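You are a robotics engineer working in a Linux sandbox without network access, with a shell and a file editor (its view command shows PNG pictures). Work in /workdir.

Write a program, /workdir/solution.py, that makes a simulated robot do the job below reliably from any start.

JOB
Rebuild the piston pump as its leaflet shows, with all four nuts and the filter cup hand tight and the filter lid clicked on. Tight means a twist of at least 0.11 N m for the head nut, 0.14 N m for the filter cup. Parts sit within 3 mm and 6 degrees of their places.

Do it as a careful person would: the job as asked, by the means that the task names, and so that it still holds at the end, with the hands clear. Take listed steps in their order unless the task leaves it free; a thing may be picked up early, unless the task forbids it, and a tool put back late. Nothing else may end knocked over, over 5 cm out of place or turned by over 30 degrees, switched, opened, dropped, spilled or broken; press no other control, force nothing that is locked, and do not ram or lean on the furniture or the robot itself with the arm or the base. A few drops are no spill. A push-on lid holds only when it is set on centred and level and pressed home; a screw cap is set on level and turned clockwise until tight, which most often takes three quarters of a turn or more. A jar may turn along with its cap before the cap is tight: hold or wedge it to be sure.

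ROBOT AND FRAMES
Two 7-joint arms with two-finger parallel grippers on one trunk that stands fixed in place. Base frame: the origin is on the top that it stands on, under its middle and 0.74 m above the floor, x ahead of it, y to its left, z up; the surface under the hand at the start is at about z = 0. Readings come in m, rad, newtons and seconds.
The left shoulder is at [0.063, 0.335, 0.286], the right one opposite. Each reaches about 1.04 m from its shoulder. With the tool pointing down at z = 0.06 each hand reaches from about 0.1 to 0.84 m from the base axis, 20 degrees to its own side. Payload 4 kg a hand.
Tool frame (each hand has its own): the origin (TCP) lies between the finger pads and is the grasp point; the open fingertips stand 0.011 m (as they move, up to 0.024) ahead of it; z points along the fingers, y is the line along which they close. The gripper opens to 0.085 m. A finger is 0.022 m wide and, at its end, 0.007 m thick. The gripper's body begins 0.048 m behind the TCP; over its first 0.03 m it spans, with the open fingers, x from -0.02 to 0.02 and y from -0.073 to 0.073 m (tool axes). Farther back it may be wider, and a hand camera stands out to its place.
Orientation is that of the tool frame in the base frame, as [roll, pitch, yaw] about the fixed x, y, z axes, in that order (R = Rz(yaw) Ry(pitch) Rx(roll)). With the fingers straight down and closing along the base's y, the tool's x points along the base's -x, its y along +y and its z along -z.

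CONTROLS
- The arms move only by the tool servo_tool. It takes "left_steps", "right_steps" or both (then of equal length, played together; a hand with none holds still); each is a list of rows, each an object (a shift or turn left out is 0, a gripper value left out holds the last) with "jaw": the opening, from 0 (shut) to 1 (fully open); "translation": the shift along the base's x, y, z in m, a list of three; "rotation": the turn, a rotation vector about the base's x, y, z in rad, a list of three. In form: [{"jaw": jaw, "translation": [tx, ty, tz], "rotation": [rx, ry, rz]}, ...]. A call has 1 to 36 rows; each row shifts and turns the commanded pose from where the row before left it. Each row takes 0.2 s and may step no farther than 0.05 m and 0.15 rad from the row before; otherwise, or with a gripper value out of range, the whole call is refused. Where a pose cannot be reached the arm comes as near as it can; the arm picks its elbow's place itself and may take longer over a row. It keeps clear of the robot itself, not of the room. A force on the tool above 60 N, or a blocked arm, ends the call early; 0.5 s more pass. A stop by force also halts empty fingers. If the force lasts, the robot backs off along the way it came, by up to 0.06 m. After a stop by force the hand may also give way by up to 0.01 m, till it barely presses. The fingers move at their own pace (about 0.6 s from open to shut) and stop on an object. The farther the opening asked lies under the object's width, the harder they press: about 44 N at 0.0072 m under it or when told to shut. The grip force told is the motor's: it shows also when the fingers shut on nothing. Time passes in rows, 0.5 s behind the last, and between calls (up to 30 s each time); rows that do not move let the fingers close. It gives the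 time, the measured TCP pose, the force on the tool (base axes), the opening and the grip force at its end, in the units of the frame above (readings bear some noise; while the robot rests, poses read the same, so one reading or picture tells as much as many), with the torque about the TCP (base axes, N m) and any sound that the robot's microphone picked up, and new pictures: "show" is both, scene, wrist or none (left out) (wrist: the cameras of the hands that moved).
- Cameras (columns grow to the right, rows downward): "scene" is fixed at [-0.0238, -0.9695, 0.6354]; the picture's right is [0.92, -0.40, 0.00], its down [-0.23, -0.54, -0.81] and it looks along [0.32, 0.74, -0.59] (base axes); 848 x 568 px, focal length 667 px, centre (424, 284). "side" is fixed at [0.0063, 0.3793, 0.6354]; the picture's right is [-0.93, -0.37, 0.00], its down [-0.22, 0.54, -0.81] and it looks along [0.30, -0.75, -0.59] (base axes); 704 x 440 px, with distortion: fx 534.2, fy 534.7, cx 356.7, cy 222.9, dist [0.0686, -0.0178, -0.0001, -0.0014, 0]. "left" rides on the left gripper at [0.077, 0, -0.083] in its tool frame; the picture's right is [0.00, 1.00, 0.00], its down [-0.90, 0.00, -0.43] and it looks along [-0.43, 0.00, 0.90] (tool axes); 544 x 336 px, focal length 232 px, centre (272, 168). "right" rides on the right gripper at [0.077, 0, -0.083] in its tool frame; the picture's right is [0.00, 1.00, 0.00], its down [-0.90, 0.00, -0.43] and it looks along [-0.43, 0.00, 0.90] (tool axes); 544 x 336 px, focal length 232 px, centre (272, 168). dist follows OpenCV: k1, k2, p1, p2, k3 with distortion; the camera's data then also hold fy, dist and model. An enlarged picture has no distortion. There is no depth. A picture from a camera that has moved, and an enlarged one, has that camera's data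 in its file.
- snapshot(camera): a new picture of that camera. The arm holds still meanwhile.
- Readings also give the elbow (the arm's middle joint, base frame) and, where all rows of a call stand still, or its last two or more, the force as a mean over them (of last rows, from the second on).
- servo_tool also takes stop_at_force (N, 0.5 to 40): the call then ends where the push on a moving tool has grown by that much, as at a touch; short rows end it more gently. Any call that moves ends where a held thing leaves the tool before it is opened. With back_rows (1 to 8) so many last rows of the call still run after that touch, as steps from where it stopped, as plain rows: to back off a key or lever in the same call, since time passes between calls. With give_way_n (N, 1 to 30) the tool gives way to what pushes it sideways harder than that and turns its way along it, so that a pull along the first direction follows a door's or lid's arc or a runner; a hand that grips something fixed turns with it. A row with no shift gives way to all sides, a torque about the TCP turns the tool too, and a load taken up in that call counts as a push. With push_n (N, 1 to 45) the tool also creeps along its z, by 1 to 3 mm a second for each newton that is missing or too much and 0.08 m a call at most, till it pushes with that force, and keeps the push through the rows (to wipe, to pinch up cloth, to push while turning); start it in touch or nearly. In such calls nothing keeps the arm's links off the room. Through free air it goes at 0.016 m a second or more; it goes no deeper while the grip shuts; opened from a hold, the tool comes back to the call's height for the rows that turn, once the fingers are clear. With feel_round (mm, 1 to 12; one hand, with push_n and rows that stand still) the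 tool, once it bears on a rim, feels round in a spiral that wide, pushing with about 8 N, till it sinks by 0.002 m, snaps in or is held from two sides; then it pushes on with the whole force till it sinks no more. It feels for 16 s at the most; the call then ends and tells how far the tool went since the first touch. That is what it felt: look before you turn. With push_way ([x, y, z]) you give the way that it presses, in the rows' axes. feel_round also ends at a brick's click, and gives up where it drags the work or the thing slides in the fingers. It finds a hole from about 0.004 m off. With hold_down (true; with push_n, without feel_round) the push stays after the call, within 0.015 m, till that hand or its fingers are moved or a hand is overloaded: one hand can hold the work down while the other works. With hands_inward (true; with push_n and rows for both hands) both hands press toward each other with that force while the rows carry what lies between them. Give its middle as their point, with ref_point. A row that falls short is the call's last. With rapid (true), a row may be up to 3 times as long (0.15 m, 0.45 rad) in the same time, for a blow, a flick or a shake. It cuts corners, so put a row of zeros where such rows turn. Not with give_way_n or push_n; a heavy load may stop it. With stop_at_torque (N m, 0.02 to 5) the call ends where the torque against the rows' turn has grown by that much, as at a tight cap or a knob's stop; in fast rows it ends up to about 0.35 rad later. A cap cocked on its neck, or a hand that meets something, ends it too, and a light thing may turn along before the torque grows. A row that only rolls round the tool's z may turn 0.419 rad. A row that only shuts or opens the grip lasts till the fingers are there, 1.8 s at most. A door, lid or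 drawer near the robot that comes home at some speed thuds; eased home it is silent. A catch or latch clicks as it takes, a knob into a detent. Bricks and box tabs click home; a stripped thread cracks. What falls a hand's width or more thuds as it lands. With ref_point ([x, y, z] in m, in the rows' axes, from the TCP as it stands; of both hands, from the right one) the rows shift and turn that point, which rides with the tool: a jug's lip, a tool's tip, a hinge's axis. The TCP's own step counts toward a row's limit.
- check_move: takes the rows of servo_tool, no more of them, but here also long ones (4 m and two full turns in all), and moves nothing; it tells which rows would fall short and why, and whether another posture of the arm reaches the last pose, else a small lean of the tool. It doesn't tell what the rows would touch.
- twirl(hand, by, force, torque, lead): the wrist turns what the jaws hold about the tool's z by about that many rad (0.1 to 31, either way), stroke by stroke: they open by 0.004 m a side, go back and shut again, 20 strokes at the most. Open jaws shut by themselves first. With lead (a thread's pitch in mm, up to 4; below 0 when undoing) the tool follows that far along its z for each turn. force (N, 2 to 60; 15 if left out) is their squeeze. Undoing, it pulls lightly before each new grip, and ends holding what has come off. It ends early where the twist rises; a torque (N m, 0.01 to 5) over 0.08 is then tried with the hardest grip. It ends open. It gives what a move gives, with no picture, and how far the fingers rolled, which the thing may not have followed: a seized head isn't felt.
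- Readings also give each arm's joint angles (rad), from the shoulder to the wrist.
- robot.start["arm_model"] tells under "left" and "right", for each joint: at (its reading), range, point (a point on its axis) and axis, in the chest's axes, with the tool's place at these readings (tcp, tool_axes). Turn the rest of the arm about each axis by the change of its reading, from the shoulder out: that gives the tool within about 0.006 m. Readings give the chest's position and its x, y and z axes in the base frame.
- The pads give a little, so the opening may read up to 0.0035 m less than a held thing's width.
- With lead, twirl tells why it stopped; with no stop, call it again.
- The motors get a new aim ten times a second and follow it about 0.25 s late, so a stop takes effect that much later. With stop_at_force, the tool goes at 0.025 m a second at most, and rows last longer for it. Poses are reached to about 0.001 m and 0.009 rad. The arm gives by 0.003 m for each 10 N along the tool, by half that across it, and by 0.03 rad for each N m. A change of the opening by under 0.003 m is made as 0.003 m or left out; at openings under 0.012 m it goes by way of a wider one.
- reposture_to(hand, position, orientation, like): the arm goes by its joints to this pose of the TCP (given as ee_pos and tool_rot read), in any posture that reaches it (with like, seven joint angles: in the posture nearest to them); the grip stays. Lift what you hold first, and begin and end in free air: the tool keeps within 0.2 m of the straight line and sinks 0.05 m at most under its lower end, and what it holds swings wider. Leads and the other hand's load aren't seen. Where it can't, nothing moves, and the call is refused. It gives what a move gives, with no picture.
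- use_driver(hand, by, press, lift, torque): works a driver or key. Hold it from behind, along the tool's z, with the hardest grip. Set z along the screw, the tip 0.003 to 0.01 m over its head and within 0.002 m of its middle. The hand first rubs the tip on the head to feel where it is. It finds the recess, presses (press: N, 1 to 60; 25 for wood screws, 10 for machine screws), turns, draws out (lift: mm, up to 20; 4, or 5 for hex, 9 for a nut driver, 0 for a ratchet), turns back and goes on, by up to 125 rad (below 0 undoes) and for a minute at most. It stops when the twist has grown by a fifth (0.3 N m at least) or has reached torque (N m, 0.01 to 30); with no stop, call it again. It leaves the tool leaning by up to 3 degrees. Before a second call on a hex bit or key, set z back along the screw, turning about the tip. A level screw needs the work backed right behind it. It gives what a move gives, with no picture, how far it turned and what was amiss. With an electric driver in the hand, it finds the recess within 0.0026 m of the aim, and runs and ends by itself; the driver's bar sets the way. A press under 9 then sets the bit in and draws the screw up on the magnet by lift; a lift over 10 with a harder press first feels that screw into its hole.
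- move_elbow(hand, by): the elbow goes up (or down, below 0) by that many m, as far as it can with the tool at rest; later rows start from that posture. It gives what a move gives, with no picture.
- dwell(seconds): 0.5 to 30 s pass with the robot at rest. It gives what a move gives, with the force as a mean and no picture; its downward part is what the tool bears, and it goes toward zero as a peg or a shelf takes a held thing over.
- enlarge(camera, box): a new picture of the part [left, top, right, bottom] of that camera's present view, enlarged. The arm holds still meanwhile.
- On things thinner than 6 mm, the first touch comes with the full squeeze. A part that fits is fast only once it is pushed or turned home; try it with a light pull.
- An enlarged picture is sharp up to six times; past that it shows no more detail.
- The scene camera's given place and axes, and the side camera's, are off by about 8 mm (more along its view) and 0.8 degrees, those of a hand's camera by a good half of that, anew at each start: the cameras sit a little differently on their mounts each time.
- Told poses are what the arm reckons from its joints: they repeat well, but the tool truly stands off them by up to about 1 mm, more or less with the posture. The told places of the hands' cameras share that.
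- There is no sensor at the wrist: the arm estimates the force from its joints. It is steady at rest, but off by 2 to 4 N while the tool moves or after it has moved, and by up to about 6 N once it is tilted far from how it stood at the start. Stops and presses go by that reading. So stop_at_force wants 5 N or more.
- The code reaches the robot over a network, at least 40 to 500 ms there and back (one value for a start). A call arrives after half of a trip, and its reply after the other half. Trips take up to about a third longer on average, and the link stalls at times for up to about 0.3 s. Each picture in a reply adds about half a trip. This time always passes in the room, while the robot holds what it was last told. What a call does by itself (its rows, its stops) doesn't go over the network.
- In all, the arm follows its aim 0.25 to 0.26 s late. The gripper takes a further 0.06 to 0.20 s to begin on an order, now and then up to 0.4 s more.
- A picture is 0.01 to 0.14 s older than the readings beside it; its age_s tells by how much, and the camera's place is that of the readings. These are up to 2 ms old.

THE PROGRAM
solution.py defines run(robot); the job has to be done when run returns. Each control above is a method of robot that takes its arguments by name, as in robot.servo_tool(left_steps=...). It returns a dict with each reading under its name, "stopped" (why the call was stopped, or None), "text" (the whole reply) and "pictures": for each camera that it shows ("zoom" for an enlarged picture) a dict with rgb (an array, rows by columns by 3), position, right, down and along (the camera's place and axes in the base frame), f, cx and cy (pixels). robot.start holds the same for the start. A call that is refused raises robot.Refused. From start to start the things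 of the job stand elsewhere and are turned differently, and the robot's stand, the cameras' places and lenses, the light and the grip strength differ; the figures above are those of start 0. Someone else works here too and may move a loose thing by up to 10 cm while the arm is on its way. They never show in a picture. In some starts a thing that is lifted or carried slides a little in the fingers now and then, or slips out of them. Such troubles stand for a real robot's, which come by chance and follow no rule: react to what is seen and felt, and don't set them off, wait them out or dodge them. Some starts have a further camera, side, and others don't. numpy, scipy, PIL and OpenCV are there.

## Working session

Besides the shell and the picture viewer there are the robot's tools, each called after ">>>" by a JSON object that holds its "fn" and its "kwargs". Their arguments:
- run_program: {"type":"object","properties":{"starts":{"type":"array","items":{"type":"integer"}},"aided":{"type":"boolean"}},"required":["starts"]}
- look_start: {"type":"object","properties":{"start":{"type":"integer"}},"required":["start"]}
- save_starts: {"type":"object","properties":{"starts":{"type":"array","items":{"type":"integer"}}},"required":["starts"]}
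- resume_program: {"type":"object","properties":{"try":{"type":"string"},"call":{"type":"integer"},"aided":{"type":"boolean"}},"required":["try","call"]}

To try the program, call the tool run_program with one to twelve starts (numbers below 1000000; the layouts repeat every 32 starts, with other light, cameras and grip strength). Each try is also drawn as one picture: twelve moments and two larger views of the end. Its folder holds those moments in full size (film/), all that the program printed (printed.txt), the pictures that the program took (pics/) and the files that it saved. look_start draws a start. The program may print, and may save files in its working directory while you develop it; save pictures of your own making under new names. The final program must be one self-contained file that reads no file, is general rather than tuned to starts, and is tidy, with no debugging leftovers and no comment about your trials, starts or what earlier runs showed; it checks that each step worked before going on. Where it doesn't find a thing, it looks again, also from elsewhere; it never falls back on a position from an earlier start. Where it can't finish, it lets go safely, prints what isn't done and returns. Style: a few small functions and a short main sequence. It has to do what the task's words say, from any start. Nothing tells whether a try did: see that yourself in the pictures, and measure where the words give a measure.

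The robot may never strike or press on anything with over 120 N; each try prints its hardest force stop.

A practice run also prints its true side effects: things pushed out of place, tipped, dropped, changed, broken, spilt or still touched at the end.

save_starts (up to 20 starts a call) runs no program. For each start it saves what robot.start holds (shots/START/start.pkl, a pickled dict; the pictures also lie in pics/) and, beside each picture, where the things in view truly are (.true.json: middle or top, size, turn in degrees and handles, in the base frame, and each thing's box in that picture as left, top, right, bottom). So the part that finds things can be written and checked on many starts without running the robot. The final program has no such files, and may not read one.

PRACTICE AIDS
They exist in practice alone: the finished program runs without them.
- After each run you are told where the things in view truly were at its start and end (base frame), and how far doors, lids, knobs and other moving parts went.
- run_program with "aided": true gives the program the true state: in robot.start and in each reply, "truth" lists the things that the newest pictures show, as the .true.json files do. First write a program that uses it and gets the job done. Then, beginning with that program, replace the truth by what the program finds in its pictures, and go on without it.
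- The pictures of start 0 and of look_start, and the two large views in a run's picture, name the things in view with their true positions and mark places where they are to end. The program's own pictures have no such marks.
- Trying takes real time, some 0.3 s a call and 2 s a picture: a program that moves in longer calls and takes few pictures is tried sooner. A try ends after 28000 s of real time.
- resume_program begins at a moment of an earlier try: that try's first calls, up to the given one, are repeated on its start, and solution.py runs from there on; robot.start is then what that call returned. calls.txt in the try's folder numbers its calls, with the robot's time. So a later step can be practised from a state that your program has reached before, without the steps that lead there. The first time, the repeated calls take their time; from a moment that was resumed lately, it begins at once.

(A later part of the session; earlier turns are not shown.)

```bash
cd /workdir; cat src/f_job.py
```

```text
# ---------------------------------------------------------------- the bench

# Polar stations (wrist distance, bearing, lean) from which the hand camera sees the whole bench.
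SURVEY = [(290, -1.55, 0), (300, -0.9, 0), (370, -0.72, 0.33), (370, -0.2, 0.3), (300, -0.25, 0), (300, 0.4, 0),
          (363, 0.33, 0.33), (345, 0.8, 0.47), (389, 1.28, 0.3), (300, 1.05, 0), (270, 1.72, 0)]
WIDE = (136, 32, 408, 200)
HOVER = 60


class Bench:
    """What the robot knows of the pump and the things round it, and how the hand moves among them."""

    def __init__(self, arm):
        self.arm, self.pump, self.things, self.surveys = arm, Thing(CRANKCASE, None), [], 0
        self.load = self.taken = None        # the thing in the fingers, and how it sat there at first (tool frame)
        self.fixed, self.calibrated = [POLE], False
        self.wanted, self.missed = list(PARTS), []      # missed: things that were not there on a closer look

    def survey(self):
        """Looks the whole bench over, each time from other places than the last."""
        for _ in range(4):
            turn, height = ((0, 400), (-0.22, 370), (0.2, 385))[self.surveys % 3]
            self.surveys += 1
            views = self.sweep(turn, height)
            if self.find_pump(views) and (self.calibrated or self.calibrate(views)):
                leaflet = find_leaflet(views, self.pump.where)
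                for view in views:
                    view.screens += leaflet + [self.pump, POLE]
                self.things = leaflet + find(views, self.wanted) + find(views, [NUT_BLOCK]) + find(views, [PISTON_BLOCK])
                return
        raise Trouble("the crankcase was not found")

    def sweep(self, turn, height):
        arm, views = self.arm, []
        arm.swing(arm.raised(arm.station(), height))
        arm.grip(OPEN)
        for radius, way, lean in SURVEY[::1 if arm.station()[1] < 0 else -1]:
            arm.swing((radius, min(way + turn, 1.72), height, 0, lean))
            views.append(arm.picture(WIDE))
        return views

    def find_pump(self, views):
        found = [thing for thing in find(views, [self.pump.kind]) if thing.score > 0.3]
        if found:
            turn = 0 if self.pump.where is None else round(wrap(self.pump.yaw - found[0].yaw) / np.pi) * np.pi
            self.pump.where = moved(found[0].where, turn=turn * UP)
        return bool(found)

    def calibrate(self, views):
        """Finds how the camera sits on the hand, from views of the crankcase all round."""
        arm, pump = self.arm, self.pump
        for roll, height in ((2.0, 250), (0, 190), (-2.0, 250)):
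            goal = arm.polar(hand_pose(pump.where[:3, 3] + height * UP, bearing(pump.middle - arm.shoulder) + roll))
            arm.swing(arm.raised(goal, arm.tool[2, 3]), goal)
            views.append(arm.picture((136, 52, 408, 220)))
        showing = [view for view in views if view.shows(pump.where[None, :3, 3])[0]]
        mount, where, _ = fit_mount(showing, pump.kind.shape, pump.where)
        self.calibrated = all(refine([view], pump.kind.shape, where, FLAT, (2,))[1] > 0.3 for view in views[-3:])
        if self.calibrated:
            arm.mount, pump.where = mount, where
            for view in views:
                view.camera = view.told @ mount
        return self.calibrated

    def best(self, kind):
        """The likeliest thing of this kind. Those far from the pump may belong to another kit."""
        def rank(thing):
            return (thing.score - max(norm(thing.middle[:2] - self.pump.middle[:2]) - 330, 0) / 600
                    - 0.1 * sum(other.kind is kind and other.covers(thing) for other in self.missed))
        found = [thing for thing in self.things if thing.kind is kind and rank(thing) > 0.28
                 and norm((thing.middle - self.arm.shoulder)[:2]) > 80]
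        return max(found, key=rank, default=None)

    def obstacles(self):
        return self.things + self.fixed + [self.pump, Thing(PULLEY, self.pump.where)]

    def gaps(self, points, but=None):
        """How far the points keep from the bench's top and from each thing near them."""
        low, high = points.min(0), points.max(0)
        things = [thing for thing in self.obstacles() if thing.score > 0.45
                  and norm(np.clip(thing.middle, low, high) - thing.middle) < thing.kind.shape.radius + 25
                  and not (but and thing.kind in PARTS and thing.covers(but))]
        return np.array([low[2]] + [thing.distance(points) for thing in things])

    def travel(self, goal, opening=None):
        """Moves to the pose over everything in the way, and comes down to it feeling for what isn't known."""
        arm = self.arm
        points = hand_points(round(max(arm.width, opening or 0)))
        if self.load:
            points = np.r_[points, self.load.corners]
        for height in range(int(self.pump.kind.shape.top + points[:, 2].max()) + 18, 400, 30):
            ends = arm.raised(arm.station(), height), arm.raised(arm.polar(goal), height)
            if all(self.gaps(apply(tool, points)).min() > 15 for tool in arm.arc(ends)):
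                break
        arrived = arm.swing(*ends, opening=opening)
        if arrived and ends[1][2] > goal[2, 3] + 5:
            arrived = arm.swing(arm.polar(goal), stop_at_force=14)
        self.check_load()
        if not arrived or norm((goal - arm.tool)[:3, 3]) > 12:
            raise Trouble("the hand's way was blocked")

    def check_load(self):
        if self.load and not self.arm.holds(self.load.width(np.eye(4)), 9):
            name, self.load = self.load.kind.name, None
            raise Trouble(f"the {name} left the fingers")

    def release(self):
        self.load = None
        self.arm.grip(self.arm.width + 9)

    def measure_load(self):
        """Looks how the load sits in the fingers, in which it may have slid and turned. Gives the tool's pose."""
        self.check_load()
        load, shape = self.load, self.load.kind.shape
        view = self.arm.close_up(apply(self.arm.tool, load.corners), 8)
        view.screens.append(self.pump)
        last, held = view.tool @ load.where, view.tool @ self.taken
        where, load.score = refine([view], shape, search(view, shape, [last], 5), FREE, held=held)
        if load.score < 0.55:
            slid = [moved(held, -drop * UP, turn * view.tool[:3, 1])
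                    for drop in np.arange(0, 18, 2) for turn in (0, -0.1, 0.1, -0.22, 0.22)]
            other, score = refine([view], shape, search(view, shape, slid, 2), FREE, held=held)
            if score > load.score + 0.03:
                where, load.score = other, score
        if load.score > 0.33:
            load.where = inv(view.tool) @ where
        return view.tool

    def measure_pump(self, *screens):
        """Fits the pump's pose from close by and gives the view. Where it has been moved, finds it again."""
        arm, pump = self.arm, self.pump
        top = pump.kind.shape.top
        view = arm.close_up(apply(pump.where, [(*corner, z) for corner in DECK for z in (top - 84, top + 10)]), 10)
        view.screens += screens
        where, score = refine([view], pump.kind.shape, search(view, pump.kind.shape, [pump.where], 6), FLAT)
        view.screens = view.screens[:1]
        if score > 0.4:
            pump.where = where
            return view
        arm.swing(arm.raised(arm.station(), 340))
        if not self.find_pump([arm.picture((70, 0, 474, 250))]):
            self.survey()


# ---------------------------------------------------------------- picking up

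def with_tips_at(tips, thing, across=0):
    return tips @ pose((across, 0, -fingertip(thing.width(tips))))


def upright_grasps(thing):
    """Tool poses with the fingers on both sides of the thing. A leaning finger holds with its lower corner."""
    kind = thing.kind
    for spin in np.arange(0, 6.2, min(kind.period, np.pi / 2) or np.pi / 12):
        for lean in (0, 0.12, -0.12, 0.22, -0.22, 0.3, -0.3, 0.38, -0.38, 0.46, 0.54, 0.62, 0.7):
            tips = hand_pose(apply(thing.where, (kind.tips + 5 * abs(np.sin(lean))) * UP), thing.yaw + spin, lean)
            yield with_tips_at(tips, thing, np.clip(20 * lean, -6, 6)), 0


def righting_grasps(thing):
    """Tool poses for a fallen thing. Fingers that lean far over can turn it by a quarter; others can only move it."""
    kind, middle, to_foot = thing.kind, thing.middle, bearing(-thing.where[:, 2])
    yaws = [to_foot] if thing.tilt == LYING else thing.yaw + np.arange(0, 6.2, kind.period or np.pi / 6)
    for yaw, lean in [*itertools.product(yaws, (1.1, 1.0, 0)), (yaws[0] + np.pi, 0)]:
        room = ((thing.corners - middle) @ heading(yaw)).max() - (kind.tips + 6 if kind is PISTON else 1)
        at = middle + heading(yaw) * (min(5, room - 11.25 * np.cos(lean)) if lean else 0)
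        at[2] = max(middle[2] - 6, thing.foot + 1.2 + 11.25 * np.sin(lean))
        yield with_tips_at(hand_pose(at, yaw, lean), thing), 0 if lean else 65


def grasps(thing):
    """The tool poses in which the thing can be gripped, each with a cost."""
    return righting_grasps(thing) if thing.tilt else upright_grasps(thing)


def choose(bench, options, but=None):
    """Of these options (cost, opening, tool poses), the first pose of the easiest one that keeps clear of other things."""
    arm = bench.arm

    def crowding(opening, tool):
        gaps = bench.gaps(apply(tool, hand_points(round(opening))), but)
        return min((np.maximum(14 - gaps[1:], 0) ** 2).sum() / 12, 30) + 100 * (gaps.min() < 0.5)

    def cheapest(entries, count):
        return sorted((entry for entry in entries if entry[0] < 100), key=lambda entry: entry[0])[:count]

    options = cheapest(((cost + sum(map(arm.strain, tools)) + norm(turn_between(arm.tool, tools[0])), opening, tools)
                        for cost, opening, *tools in options), 320)
    for _, tools in cheapest(((cost + sum(crowding(opening, tool) for tool in tools), tools)
                              for cost, opening, tools in options), 30):
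        if all(arm.reaches(arm.polar(tool)) for tool in tools):
            return tools[0]
    raise Trouble("the hand finds no way to the place")


def recognise(bench, thing):
    """Makes sure of a thing from close by. Gives the tool's pose."""
    view = bench.arm.close_up(thing.corners, 13)
    view.screens.append(bench.pump)
    if thing.foot < 20:
        thing.where = identify([view], thing.kind, thing.middle, thing.yaw, 10, thing.kind.tilts).where
    where, score = refine([view], thing.kind.shape, thing.where)
    if score < 0.42 or norm((where - thing.where)[:3, 3]) > 6:
        bench.things.remove(thing)
        bench.missed.append(thing)
        raise Trouble(f"the {thing.kind.name} is not where it was seen")
    return view.tool


def as_gripped(thing, tool):
    """The thing's pose in the tool frame, once the fingers have centred it and turned it square to them."""
    held = inv(tool) @ thing.where
    spin = bearing(held[1]) - np.pi / 2
    held = held @ pose(turn=(wrap(4 * spin) / 4 if thing.kind.period == np.pi else spin) * UP)
    return moved(held, (0, -apply(held, thing.kind.shape.middle)[1], 0))


def pick(bench, thing):
    """Hovers over the thing and takes it. Where a finger meets something, it tries another way round."""
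    arm, kind, blocked, above = bench.arm, thing.kind, [], None

    def option(tool, cost=0):
        cost += 15 * (thing.width(tool) > 70) + sum(15 * (tool[:3, 1] @ way) ** 4 for way in blocked)
        return cost, min(thing.width(tool) + 12, OPEN), tool

    for _ in range(8):
        tool = choose(bench, itertools.starmap(option, grasps(thing)), thing)
        width, opening = thing.width(tool), option(tool)[1]
        if above is None or norm(turn_between(above, tool)) > 0.6:
            bench.travel(moved(tool, HOVER * UP), opening)
            above = recognise(bench, thing)
            continue
        arm.glide(moved(tool, 25 * UP), above)
        if arm.shift(-25 * UP, step=5, stop_at_force=8) or arm.tool[2, 3] < tool[2, 3] + 1.5:
            arm.grip(width - 12)
            if arm.holds(width):
                bench.taken = as_gripped(thing, arm.tool)
                bench.load = Thing(kind, bench.taken)
                bench.things.remove(thing)
                bench.fixed += [thing] if kind is PLATE and 8 < thing.foot < 20 else []     # its rest stays there
                arm.shift(40 * UP, step=15)
                return bench.check_load()
            arm.grip(opening)
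        arm.shift(HOVER * UP)
        above, blocked = None, blocked + [tool[:3, 1]]
    raise Trouble(f"the {kind.name} could not be gripped")


def free_spots(bench, room):
    """The places round the pump that have most room, each with a cost for what it lacks of this much."""
    things = [thing for thing in bench.obstacles() if thing.score > 0.35]
    grid = bench.pump.where[:3, 3] + list(itertools.product(range(-200, 161, 40), range(-260, 261, 40), [0]))
    found = [(max(room - min(thing.distance([at + 5 * UP]) for thing in things), 0), at)
             for at in grid if 260 < norm((at - bench.arm.shoulder)[:2]) < 600]
    return sorted(found, key=lambda spot: spot[0])[:24]


def ways_to_lay(bench):
    """Options for putting the load on a free spot: upright if the grip allows, else so that it can be righted next."""
    load, opening = bench.load, bench.arm.width + 9
    upright = np.arctan2(load.where[0, 2], -load.where[2, 2])
    for tilt in np.array([0, 1, -1, 2]) * LYING:
        if not -0.75 < wrap(upright + tilt) < 1.2 or (load.kind is PISTON and not tilt):
            continue
        for (cost, at), yaw in itertools.product(free_spots(bench, load.kind.shape.radius + 40), np.arange(12) * np.pi / 6):
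            tool = hand_pose((0, 0, 0), yaw, wrap(upright + tilt))
            laid = Thing(load.kind, tool @ load.where)
            tool = moved(tool, at - (*laid.middle[:2], laid.foot))
            if tilt:
                yield cost / 2 - 20, opening, tool, next(righting_grasps(Thing(load.kind, tool @ load.where)))[0]
            else:
                yield cost / 2 - 20, opening, tool


def set_down(bench):
    """Puts the load on the bench, so that it can be gripped anew."""
    arm, load = bench.arm, bench.load
    bench.measure_load()
    bench.travel(moved(choose(bench, ways_to_lay(bench)), 25 * UP))
    laid = Thing(load.kind, bench.measure_load() @ load.where)
    arm.shift(-(laid.foot + 3) * UP, step=2, stop_at_force=9)
    bench.check_load()
    bench.things.append(Thing(load.kind, arm.tool @ load.where))
    bench.release()
    arm.shift(HOVER * UP, step=10)


# ---------------------------------------------------------------- putting together

FIRST_ROLL, STROKE = 2.6, 5 * np.pi / 3       # after such a stroke back, the fingers meet a nut's flats again


@dataclass
class Step:
    kind: Kind
    seat: tuple             # where the part's foot ends, in the pump's frame
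    entry: float            # the foot's height where it first meets the pump
    release: float          # and where the fingers let go
    fasten: object = None
    put_in: bool = False
    turn: float = 0         # how the part is turned on its seat


def placing_pose(bench, step, height, turn=None):
    """The tool pose that puts the load's foot over its seat at this height."""
    seat = pose((*step.seat[:2], height), (step.turn if turn is None else turn) * UP)
    return bench.pump.where @ seat @ inv(bench.load.where)


def ways_to_place(bench, step):
    """Options for putting the load in. A part that has just been righted is stood up and looked at first."""
    for quarter in range(0, 4, 2 if step.release < 120 else 1):
        tool = placing_pose(bench, step, step.release, quarter * np.pi / 2)
        if (-0.7 if step.kind is PISTON else -0.42) < lean_of(tool) < 0.8:
            yield 20 * (quarter % 2), bench.arm.width + 9, tool


def fetch(bench, step):
    """Gets the step's part into the fingers, in a grip with which it can be put in."""
    for _ in range(7):
        if not bench.load:
            if not bench.best(step.kind):
                raise Trouble(f"no {step.kind.name} was found")
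            pick(bench, bench.best(step.kind))
        try:
            tool = choose(bench, ways_to_place(bench, step))
            step.turn = round(bearing((inv(bench.pump.where) @ tool @ bench.load.where)[:, 0]) / LYING) * LYING
            return
        except Trouble:
            set_down(bench)
    raise Trouble(f"the {step.kind.name} cannot be held so that it goes in")


def bring(bench, step):
    """Carries the load to the pump and lines it up just over its place."""
    arm, clear = bench.arm, max(bench.pump.kind.shape.top + 16, step.entry + 10)
    for _ in range(4):
        above = placing_pose(bench, step, clear)
        bench.travel(moved(above, -50 * heading(yaw_of(above))))
        tool = bench.measure_load()
        if bench.load.score < 0.33:
            raise Trouble(f"the {step.kind.name} was not recognised in the fingers")
        if bench.measure_pump(Thing(step.kind, tool @ bench.load.where)):
            break
    else:
        raise Trouble("the pump was not recognised")
    above = placing_pose(bench, step, clear)
    arm.glide(above, tool)
    arm.glide(placing_pose(bench, step, step.entry + 4), above, stop_at_force=10)
    line_up(bench, step, step.entry + 4)


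def line_up(bench, step, height):
    """Corrects the hand's pose until the load is seen straight over its seat."""
    for _ in range(4):
        tool = bench.measure_load()
        goal = placing_pose(bench, step, height)
        shift, turn = (goal - tool)[:3, 3], turn_between(tool, goal)
        if norm(shift[:2]) < 0.45 and norm(turn) * step.kind.shape.radius < 0.6:
            return
        bench.arm.shift(0.8 * shift, 0.8 * turn)


def lower(bench, step):
    """Lowers the load into its place, feeling round for the way where it catches."""
    arm, overrun = bench.arm, 0 if step.kind in (PISTON, FILTER) else 3

    def gap():
        bench.check_load()
        return (inv(bench.pump.where) @ arm.tool @ bench.load.where)[2, 3] - step.release

    for attempt in range(4):
        free = arm.shift(-min(gap() + overrun, 8) * UP, step=1, stop_at_force=7)
        if free and gap() > 4:
            free = arm.shift((3 - gap()) * UP, step=5, stop_at_force=12)
        if free and gap() + overrun > 1:
            arm.shift(-(gap() + overrun) * UP, step=1, stop_at_force=7)
        bench.measure_load()
        guided = step.entry - step.release - 6        # from here on it slides home by itself
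        if gap() < max(2, min(guided, 8 + 12 * attempt)):
            return
        if gap() > guided:
            arm.play([{}, {}], push_n=9, feel_round=3, push_way=[0, 0, -1])
        else:
            arm.shift(4 * UP)
            line_up(bench, step, gap() + step.release)
    raise Trouble(f"the {step.kind.name} does not go into its place")


def seen_on_pump(bench, step):
    """Draws the hand back and gives the part as it is seen over its seat, or None."""
    arm, kind, shape = bench.arm, step.kind, CROWN if step.kind is PISTON else step.kind.shape
    for turn in (0, 0.9, -0.9):
        seat = bench.pump.where @ pose(step.seat)
        goal = hand_pose(apply(seat, (0, 0, max(step.entry - step.seat[2], 10) + 75)), yaw_of(arm.tool) + turn)
        if turn or norm((goal - arm.tool)[:2, 3]) > 30:
            bench.travel(choose(bench, [(0, arm.width, moved(goal, turn=k * UP)) for k in (0, 2, -2)]))
        else:
            arm.shift(max(goal[2, 3] - arm.tool[2, 3], 0) * UP)
        view = bench.measure_pump(Thing(kind, seat))
        if view:
            view.screens += [] if kind is PISTON else [bench.pump]
            guesses = [bench.pump.where @ pose((*step.seat[:2], height), spin * UP)
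                       for height in np.arange(step.seat[2], step.entry + 3, 1.5)
                       for spin in np.arange(6 if kind is NUT else 1) * np.pi / 18]
            where, score = refine([view], shape, search(view, shape, guesses, 1), reaches=(3, 2, 2))
            if score > 0.3 and norm(apply(inv(bench.pump.where), where[:3, 3])[:2] - step.seat[:2]) < 2.5:
                return Thing(kind, where)


def stroke(arm, kind, pitch, free):
    """Turns the gripped part clockwise as far as the wrist goes: the free turn in one go, then bit by bit.

    Tells whether it is tight. The cup then stops the turn again and again; a nut's corners pry the fingers apart.
    """
    narrowest, stops = arm.width, 0
    options = {} if kind is NUT else {"stop_at_torque": 0.35}
    while (room := arm.station()[3] - (FIRST_ROLL - STROKE)) > 0.15:
        turn = min(room, max(free, np.pi / 6))
        stops = 0 if arm.shift(-(free > 0) * turn * pitch * UP, -turn * UP, swing=0.21, **options) else stops + 1
        free -= room - (arm.station()[3] - (FIRST_ROLL - STROKE))
        narrowest = min(narrowest, arm.width)
        if stops == 3 or (kind is NUT and arm.width > narrowest + 0.95):
            return True
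    return False


def screw_down(bench, step, part):
    """Screws the part down, stroke by stroke, until it is tight."""
    arm, kind, size = bench.arm, step.kind, part.width(part.where)
    pitch, tips = (1 / (2 * np.pi), 9) if kind is NUT else (1.5 / (2 * np.pi), 15)      # pitch per rad
    foot = np.clip(part.foot + 1.5, step.seat[2], step.release)
    free = (foot - step.seat[2]) / pitch - 1.2
    radius, way = arm.polar(hand_pose(part.middle, 0))[:2]
    roll = FIRST_ROLL - (way + FIRST_ROLL - part.yaw) % (kind.period or 0.01)
    station = np.array([radius, way, foot + tips + fingertip(size), roll, 0])
    arm.swing(arm.raised(station, arm.tool[2, 3]), opening=size + 12)
    arm.swing(station, stop_at_force=12)
    for _ in range(int(free / STROKE) + 5):
        arm.grip(size - 12)
        if not arm.holds(size):
            arm.grip(size + 12)
            raise Trouble(f"the {kind.name} could not be gripped for turning")
        tight = stroke(arm, kind, pitch, free)
        arm.grip(size + 12)
        if tight:
            return
        arm.shift(0 * UP, STROKE * UP, swing=0.21)
        free, roll = free - (roll - FIRST_ROLL + STROKE), FIRST_ROLL
    raise Trouble(f"the {kind.name} does not get tight")


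def press_home(bench, step, part):
    """Presses on the lid's middle with the shut fingertips until it has clicked."""
    arm = bench.arm
    top = apply(part.where, (0, 0, 18))
    bench.travel(hand_pose(top + (fingertip(0) + 12) * UP, yaw_of(arm.tool)), 0)
    for force in (32, 40):
        arm.shift(-30 * UP, step=1.6, stop_at_force=force)
        arm.shift(15 * UP, step=5)
        if "snap" in arm.heard:
            return
    raise Trouble("the lid did not click")


STEPS = ([Step(CYLINDER, (0, 0, 50), 134, 50), Step(PISTON, (0, 0, 24), 55, 47), Step(PLATE, (0, 0, 94), 134, 94)]
         + [Step(VALVE, (*pocket, 98), 102, 98) for pocket in POCKETS] + [Step(HEAD, (0, 0, 102), 134, 102)]
         + [Step(NUT, (*stud, 122), 134, 128, screw_down) for stud in STUDS]
         + [Step(CUP, (0, 0, 128), 137, 133, screw_down), Step(FILTER, (0, 0, 139), 158, 141.5),
            Step(LID, (0, 0, 153), 158, 154, press_home)])


def install(bench, step):
    """Puts the step's part in, unless it is there already, fastens it and checks that it sits in its place."""
    def height_of(part):
        if not part:
            step.put_in = False
            raise Trouble(f"the {step.kind.name} is not seen on the pump")
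        return part.where[2, 3] - bench.pump.where[2, 3]

    if not step.put_in:
        fetch(bench, step)
        bring(bench, step)
        bench.arm.heard = ""
        lower(bench, step)
        bench.release()
        step.put_in = True
    part = seen_on_pump(bench, step)
    if height_of(part) > (step.release if step.fasten else step.seat[2]) + 2.5:
        step.put_in = False
        bench.things.append(part)
        pick(bench, part)
        raise Trouble(f"the {step.kind.name} caught on its way down")
    if step.fasten:
        step.fasten(bench, step, part)
        part = seen_on_pump(bench, step)
        if height_of(part) > step.seat[2] + 2.5:
            raise Trouble(f"the {step.kind.name} is not down on its seat")
    bench.pump.add(Thing(step.kind, bench.pump.where @ pose(step.seat, (part.yaw - bench.pump.yaw) * (step.kind is NUT) * UP)))
    bench.wanted.remove(step.kind)


def persevere(bench, step):
    """Does the step. After trouble it looks the bench over and tries again, in the end with a new grip."""
    for attempt in range(7):
        try:
            if attempt > 1 and bench.load:
                set_down(bench)
            if attempt and not bench.load and not step.put_in:
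                bench.survey()
            return install(bench, step)
        except Trouble as trouble:
            print(f"Trouble: {trouble}.")
    raise Trouble(f"the {step.kind.name} could not be fitted")


def park(arm):
    """Swings the idle arm out of the way."""
    here = arm.raised(arm.station(), 390) - (40, 0, 0, 0, 0)
    arm.swing(here, (400, 0.9, 400, here[3], 0))


def run(robot):
    bench, steps = Bench(Arm(robot, "right")), list(STEPS)
    try:
        park(Arm(robot, "left"))
        bench.survey()
        while steps:
            persevere(bench, steps[0])
            steps.pop(0)
    except (Trouble, robot.Refused) as trouble:
        print(f"Stopped: {trouble}. Not done: {', '.join(step.kind.name for step in steps)}.")
        if bench.load:
            with contextlib.suppress(Trouble, robot.Refused):
                set_down(bench)
    bench.arm.swing(bench.arm.raised(bench.arm.station(), 320))
```

```bash
cd /workdir; cat build.py dev/wrap.py; python build.py resume=runs/025_start67/state1.pkl last=3 limit=600
```

```text
"""build.py [final] [last=N] [resume=path] [extra=file] [keep=1]"""
import sys,glob
o=dict(a.split('=') if '=' in a else (a,1) for a in sys.argv[1:])
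s=''.join(open(f).read() for f in sorted(glob.glob('/workdir/src/[a-z]_*.py')))
if 'final' not in o:
    s+='\nRESUME=%r\nLAST=%s\nKEEP=%s\nNOSCREW=%s\nLIMIT=%s\n'%(open(o['resume'],'rb').read() if 'resume' in o else None,o.get('last'),o.get('keep',0),o.get('noscrew',0),o.get('limit',3000))
    if 'last' in o and 'resume' not in o: s+='del STEPS[LAST:]\n'
    s+=open('/workdir/dev/wrap.py').read()
    if 'extra' in o: s+=open(o['extra']).read()
compile(s,'solution.py','exec'); open('/workdir/solution.py','w').write(s); print(len(s.split('\n')),'lines')


# ================= development wrapper
import pickle, time, traceback, os
np.set_printoptions(suppress=True, precision=2, linewidth=220)
LOGF = open('log.txt', 'w'); SHOTS = []; NV = [0]; SPY = [None]
def log(*a): LOGF.write(' '.join(str(x) for x in a) + '\n'); LOGF.flush()
def print(*a): log('PRINT', *a)
class Spy:
    def __init__(s, r): s.r = r; s.start = r.start; s.Refused = r.Refused; s.n = 0; s.truth = []
    def __getattr__(s, n):
        def f(**k):
            s.n += 1
            if time.time() - T0 > LIMIT: raise TimeoutError('real time limit')
            try: r = getattr(s.r, n)(**k)
            except s.Refused as e: log('REFUSED', n, e); raise
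            if n == 'enlarge':
                s.truth = r.get('truth', []); SHOTS.append(dict(r['pictures']['zoom'], truth=s.truth))
            elif n == 'check_move':
                if 'fall short' in r['text']: log('  #%d' % s.n, 'check', r['text'][:300].replace('\n', ' | '))
            elif 'clock' in r:
                o = {a: b for a, b in k.items() if 'steps' not in a}
                extra = [l for l in r['text'].split('\n') if not l.startswith(('left', 'right_', 'chest', 'clock', 'right joints', 'truth'))]
                log('  #%d' % s.n, r['clock'], n[:5], len(k.get('right_steps', [])), o or '', np.array(r['right_ee_pos']) * 1e3, 'F', r['right_wrist_force'], 'Mz', r['right_moment'][2], 'w', '%.1f' % (r['right_gripper_width'] * 1e3), r['right_grasp_force'], '|q', np.array(r['right_joint angles']), 'el', r['right_elbow'][2], '|', *extra)
            return r
        return f
def show(v, shape, where, name):
    im = v.rgb.astype(np.uint8).copy()
    for p in v.edges(shape, where)[1]: cv2.circle(im, tuple((p * 16).round().astype(int).tolist()), 10, (0, 255, 0), -1, cv2.LINE_AA, 4)
    NV[0] += 1; cv2.putText(im, '%d %s' % (NV[0], name), (4, 14), 0, 0.5, (255, 255, 0)); cv2.imwrite('v%03d.jpg' % NV[0], im[..., ::-1]); return NV[0]
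def desc(w): return '%s yaw %.1f tilt %s' % (w[:3, 3], np.degrees(bearing(w[:, 0])), np.degrees(w[:2, 2]))
_refine = refine; LASTS = [0]
def refine(views, shape, where, freedom=LEVEL, reaches=(6, 4, 3, 2, 2), held=None):
    w, s = _refine(views, shape, where, freedom, reaches, held)
    caller = __import__('sys')._getframe(1); who = caller.f_code.co_name
    if who in ('seen_on_pump', 'measure_pump', 'measure_load', 'recognise'):
        n = show(views[0], shape, w, who + ' %.2f' % s)
        log(' fit', n, who, desc(w), 'score %.2f' % s, '' if held is None else 'off %s' % (apply(w, shape.middle) - apply(held, shape.middle)))
    return w, s
_identify = identify
def identify(views, kind, at, yaw, reach, tilts):
    t = _identify(views, kind, at, yaw, reach, tilts)
    if __import__('sys')._getframe(1).f_code.co_name != 'find':
        log(' fit', 'hover', kind.name, desc(t.where), 'moved', t.middle - at, 'score %.2f' % t.score, 'SIDE %d' % (t.tilt / LYING), ['%.2f' % _identify(views, kind, at, yaw, reach, [k]).score for k in tilts if len(tilts) > 1])
    return t
_survey = Bench.survey
def survey(self):
    a = len(SHOTS); log('SURVEY'); _survey(self)
    pickle.dump(dict(shots=SHOTS[a:], mount=self.arm.mount), open('survey%d.pkl' % self.surveys, 'wb'))
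    log(' mount', self.arm.mount[:3, 3], turn_between(np.eye(4), self.arm.mount) * 1e3, 'pump', desc(self.pump.where))
    for k in [*dict.fromkeys(self.wanted), NUT_BLOCK, PISTON_BLOCK, LEAFLET]:
        log(' found', k.name, *['%.2f@%.0f,%.0f,%.0f%s' % (t.score, *t.middle, ['', '(L)', '(D)'][round(t.tilt / LYING)]) for t in self.things if t.kind is k and (t.score > 0.4 or k is LEAFLET)])
Bench.survey = survey
KK = {k.name: k for k in PARTS + [NUT_BLOCK, PISTON_BLOCK, LEAFLET]}
_persevere = persevere
def persevere(bench, step):
    i = [s is step for s in STEPS].index(True); sh = bench.pump.kind.shape
    log('STEP', i, step.kind.name, 'call', SPY[0].n, 'real %.0f' % (time.time() - T0)); del SHOTS[:]
    pickle.dump(dict(step=i, mount=bench.arm.mount, shoulder=bench.arm.shoulder, lens=bench.arm.lens, pump=(sh.solids, sh.marks, bench.pump.where), things=[(t.kind.name, t.where, t.score) for t in bench.things], surveys=bench.surveys), open('state%d.pkl' % i, 'wb'))
    try: return _persevere(bench, step)
    finally:
        if KEEP: pickle.dump(SHOTS, open('shots%d.pkl' % i, 'wb'))
if NOSCREW:
    for _s in [s for s in STEPS if s.kind is NUT][NOSCREW - 1:]: _s.fasten, _s.seat = None, (*_s.seat[:2], 128)
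_run = run; T0 = time.time()
def run(robot):
    SPY[0] = robot = Spy(robot)
    try:
        if not RESUME: return _run(robot)
        S = pickle.loads(RESUME); arm = Arm.__new__(Arm); arm.heard = ''; arm.robot, arm.side, arm.mount, arm.shoulder, arm.lens = robot, 'right', S['mount'], S['shoulder'], S['lens']
        arm.call('dwell', seconds=0.5); bench = Bench(arm); bench.calibrated, bench.surveys, bench.wanted = True, S['surveys'], PARTS[S['step']:]
        bench.pump = Thing(replace(CRANKCASE, shape=Shape(*S['pump'][:2])), S['pump'][2]); bench.things = [Thing(KK[n], w, s) for n, w, s in S['things'] if n in KK]
        if 'experiment' in globals(): return experiment(bench, S['step'])
        for step in STEPS[S['step']:LAST]: persevere(bench, step)
    except Exception: log('CRASH', traceback.format_exc())
    finally: log('END real %.0f' % (time.time() - T0))
1253 lines
```

>>> {"fn": "resume_program", "kwargs": {"try": "025_start67", "call": 54}}

```text
start 67: the program ran to its end; ended at 293 s after 107 calls; force stops 0; side effects: none; picture: runs/031_start67/film.png
truly, at the start (base frame, m): finned cylinder middle [0.407, -0.084, 0.022], turned -95.0 degrees; piston middle [0.42, 0.081, 0.033], turned 78.0 degrees; valve plate middle [0.259, 0.085, 0.016], turned -119.0 degrees; disc valve middle [0.144, 0.015, 0.008], turned -29.0 degrees; disc valve middle [0.145, -0.383, 0.008], turned 124.0 degrees; cylinder head middle [0.072, 0.134, 0.018], turned 162.0 degrees; pleated filter middle [0.363, -0.199, 0.013], turned -179.0 degrees; head nut middle [0.429, -0.153, 0.008], turned 166.0 degrees; head nut middle [0.373, -0.383, 0.008], turned -25.0 degrees; head nut middle [0.406, -0.278, 0.008], turned -166.0 degrees; head nut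 middle [0.424, -0.351, 0.008], turned 28.0 degrees; filter cup middle [0.416, 0.007, 0.015], turned -169.0 degrees; filter lid middle [0.289, -0.371, 0.009], turned 179.0 degrees; pump leaflet middle [0.564, -0.055, 0.133], turned -90.0 degrees; pump crankcase middle [0.288, -0.055, 0.067], turned -90.0 degrees; short plate rest middle [0.259, 0.085, 0.006], turned -119.0 degrees
truly, at the end (base frame, m): finned cylinder middle [0.281, -0.055, 0.072], turned -90.0 degrees; piston middle [0.281, -0.054, 0.057], turned -149.0 degrees; valve plate middle [0.281, -0.055, 0.098], turned -90.0 degrees; disc valve middle [0.144, 0.015, 0.008], turned -29.0 degrees; disc valve middle [0.145, -0.383, 0.008], turned 124.0 degrees; cylinder head middle [0.072, 0.134, 0.018], turned 162.0 degrees; pleated filter middle [0.363, -0.199, 0.013], turned -179.0 degrees; head nut middle [0.429, -0.153, 0.008], turned 166.0 degrees; head nut middle [0.373, -0.383, 0.008], turned -25.0 degrees; head nut middle [0.406, -0.278, 0.008], turned -166.0 degrees; head nut middle [0.424, -0.351, 0.008], turned 28.0 degrees; filter cup middle [0.416, 0.007, 0.015], turned -169.0 degrees; filter lid middle [0.289, -0.371, 0.009], turned 179.0 degrees; pump crankcase middle [0.288, -0.055, 0.067], turned -90.0 degrees; short plate rest middle [0.259, 0.085, 0.006], turned -119.0 degrees; pegged nut block middle [0.205, -0.245, 0.009], turned -90.0 degrees
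```

```bash
cd /workdir; python build.py limit=3600; cat summ.py lg.sh st.sh
```

```text
1253 lines
import json,glob,pickle,collections,numpy as np
np.set_printoptions(suppress=True,linewidth=200)
A=collections.defaultdict(list)
for s in range(32):
    d=pickle.load(open(f'shots/{s}/start.pkl','rb'))
    t=json.load(open(f'shots/{s}/pics/000_scene.true.json'))['things']
    print(s,d['left_ee_pos'],d['right_ee_pos'],d['chest position'],d['pictures']['scene']['position'],d['pictures']['side']['position'],len(t))
    for x in t:
        if 'yaw' not in x: print('   ',x); continue
        A[x['name']].append((s,*x['centre'],x['yaw'],x['tilt'],*x['size']))
for n,v in A.items():
    v=np.array(v);print(n,len(v),v[:,1:].min(0),v[:,1:].max(0))
#!/bin/bash
# lg.sh run_dir [from_pattern] : compact log
sed -E 's/ \|q .* el [0-9.]+ \|//; s/servo //' runs/$1/log.txt | cut -c1-${W:-190}
#!/bin/bash
# st.sh run step [lines]: log of one step without survey moves
./lg.sh $1 | awk -v s="STEP $2 " -v e="STEP $(($2+1)) " 'index($0,e)==1{exit} index($0,s)==1{p=1} /^SURVEY/{q=1;if(p)print} /^ mount/{q=0} p&&!q' | grep -v "^ found" | sed -E "s/stopped in row ([0-9]+) \(right hand\): the (force|torque).*/STOP\1 \2/; s/\{'stop_at_force': ([0-9]+)\}/sf\1/; s/\{'stop_at_torque': ([0-9.]+)\}/st\1/; s/  +/ /g" | head -${3:-70}
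```

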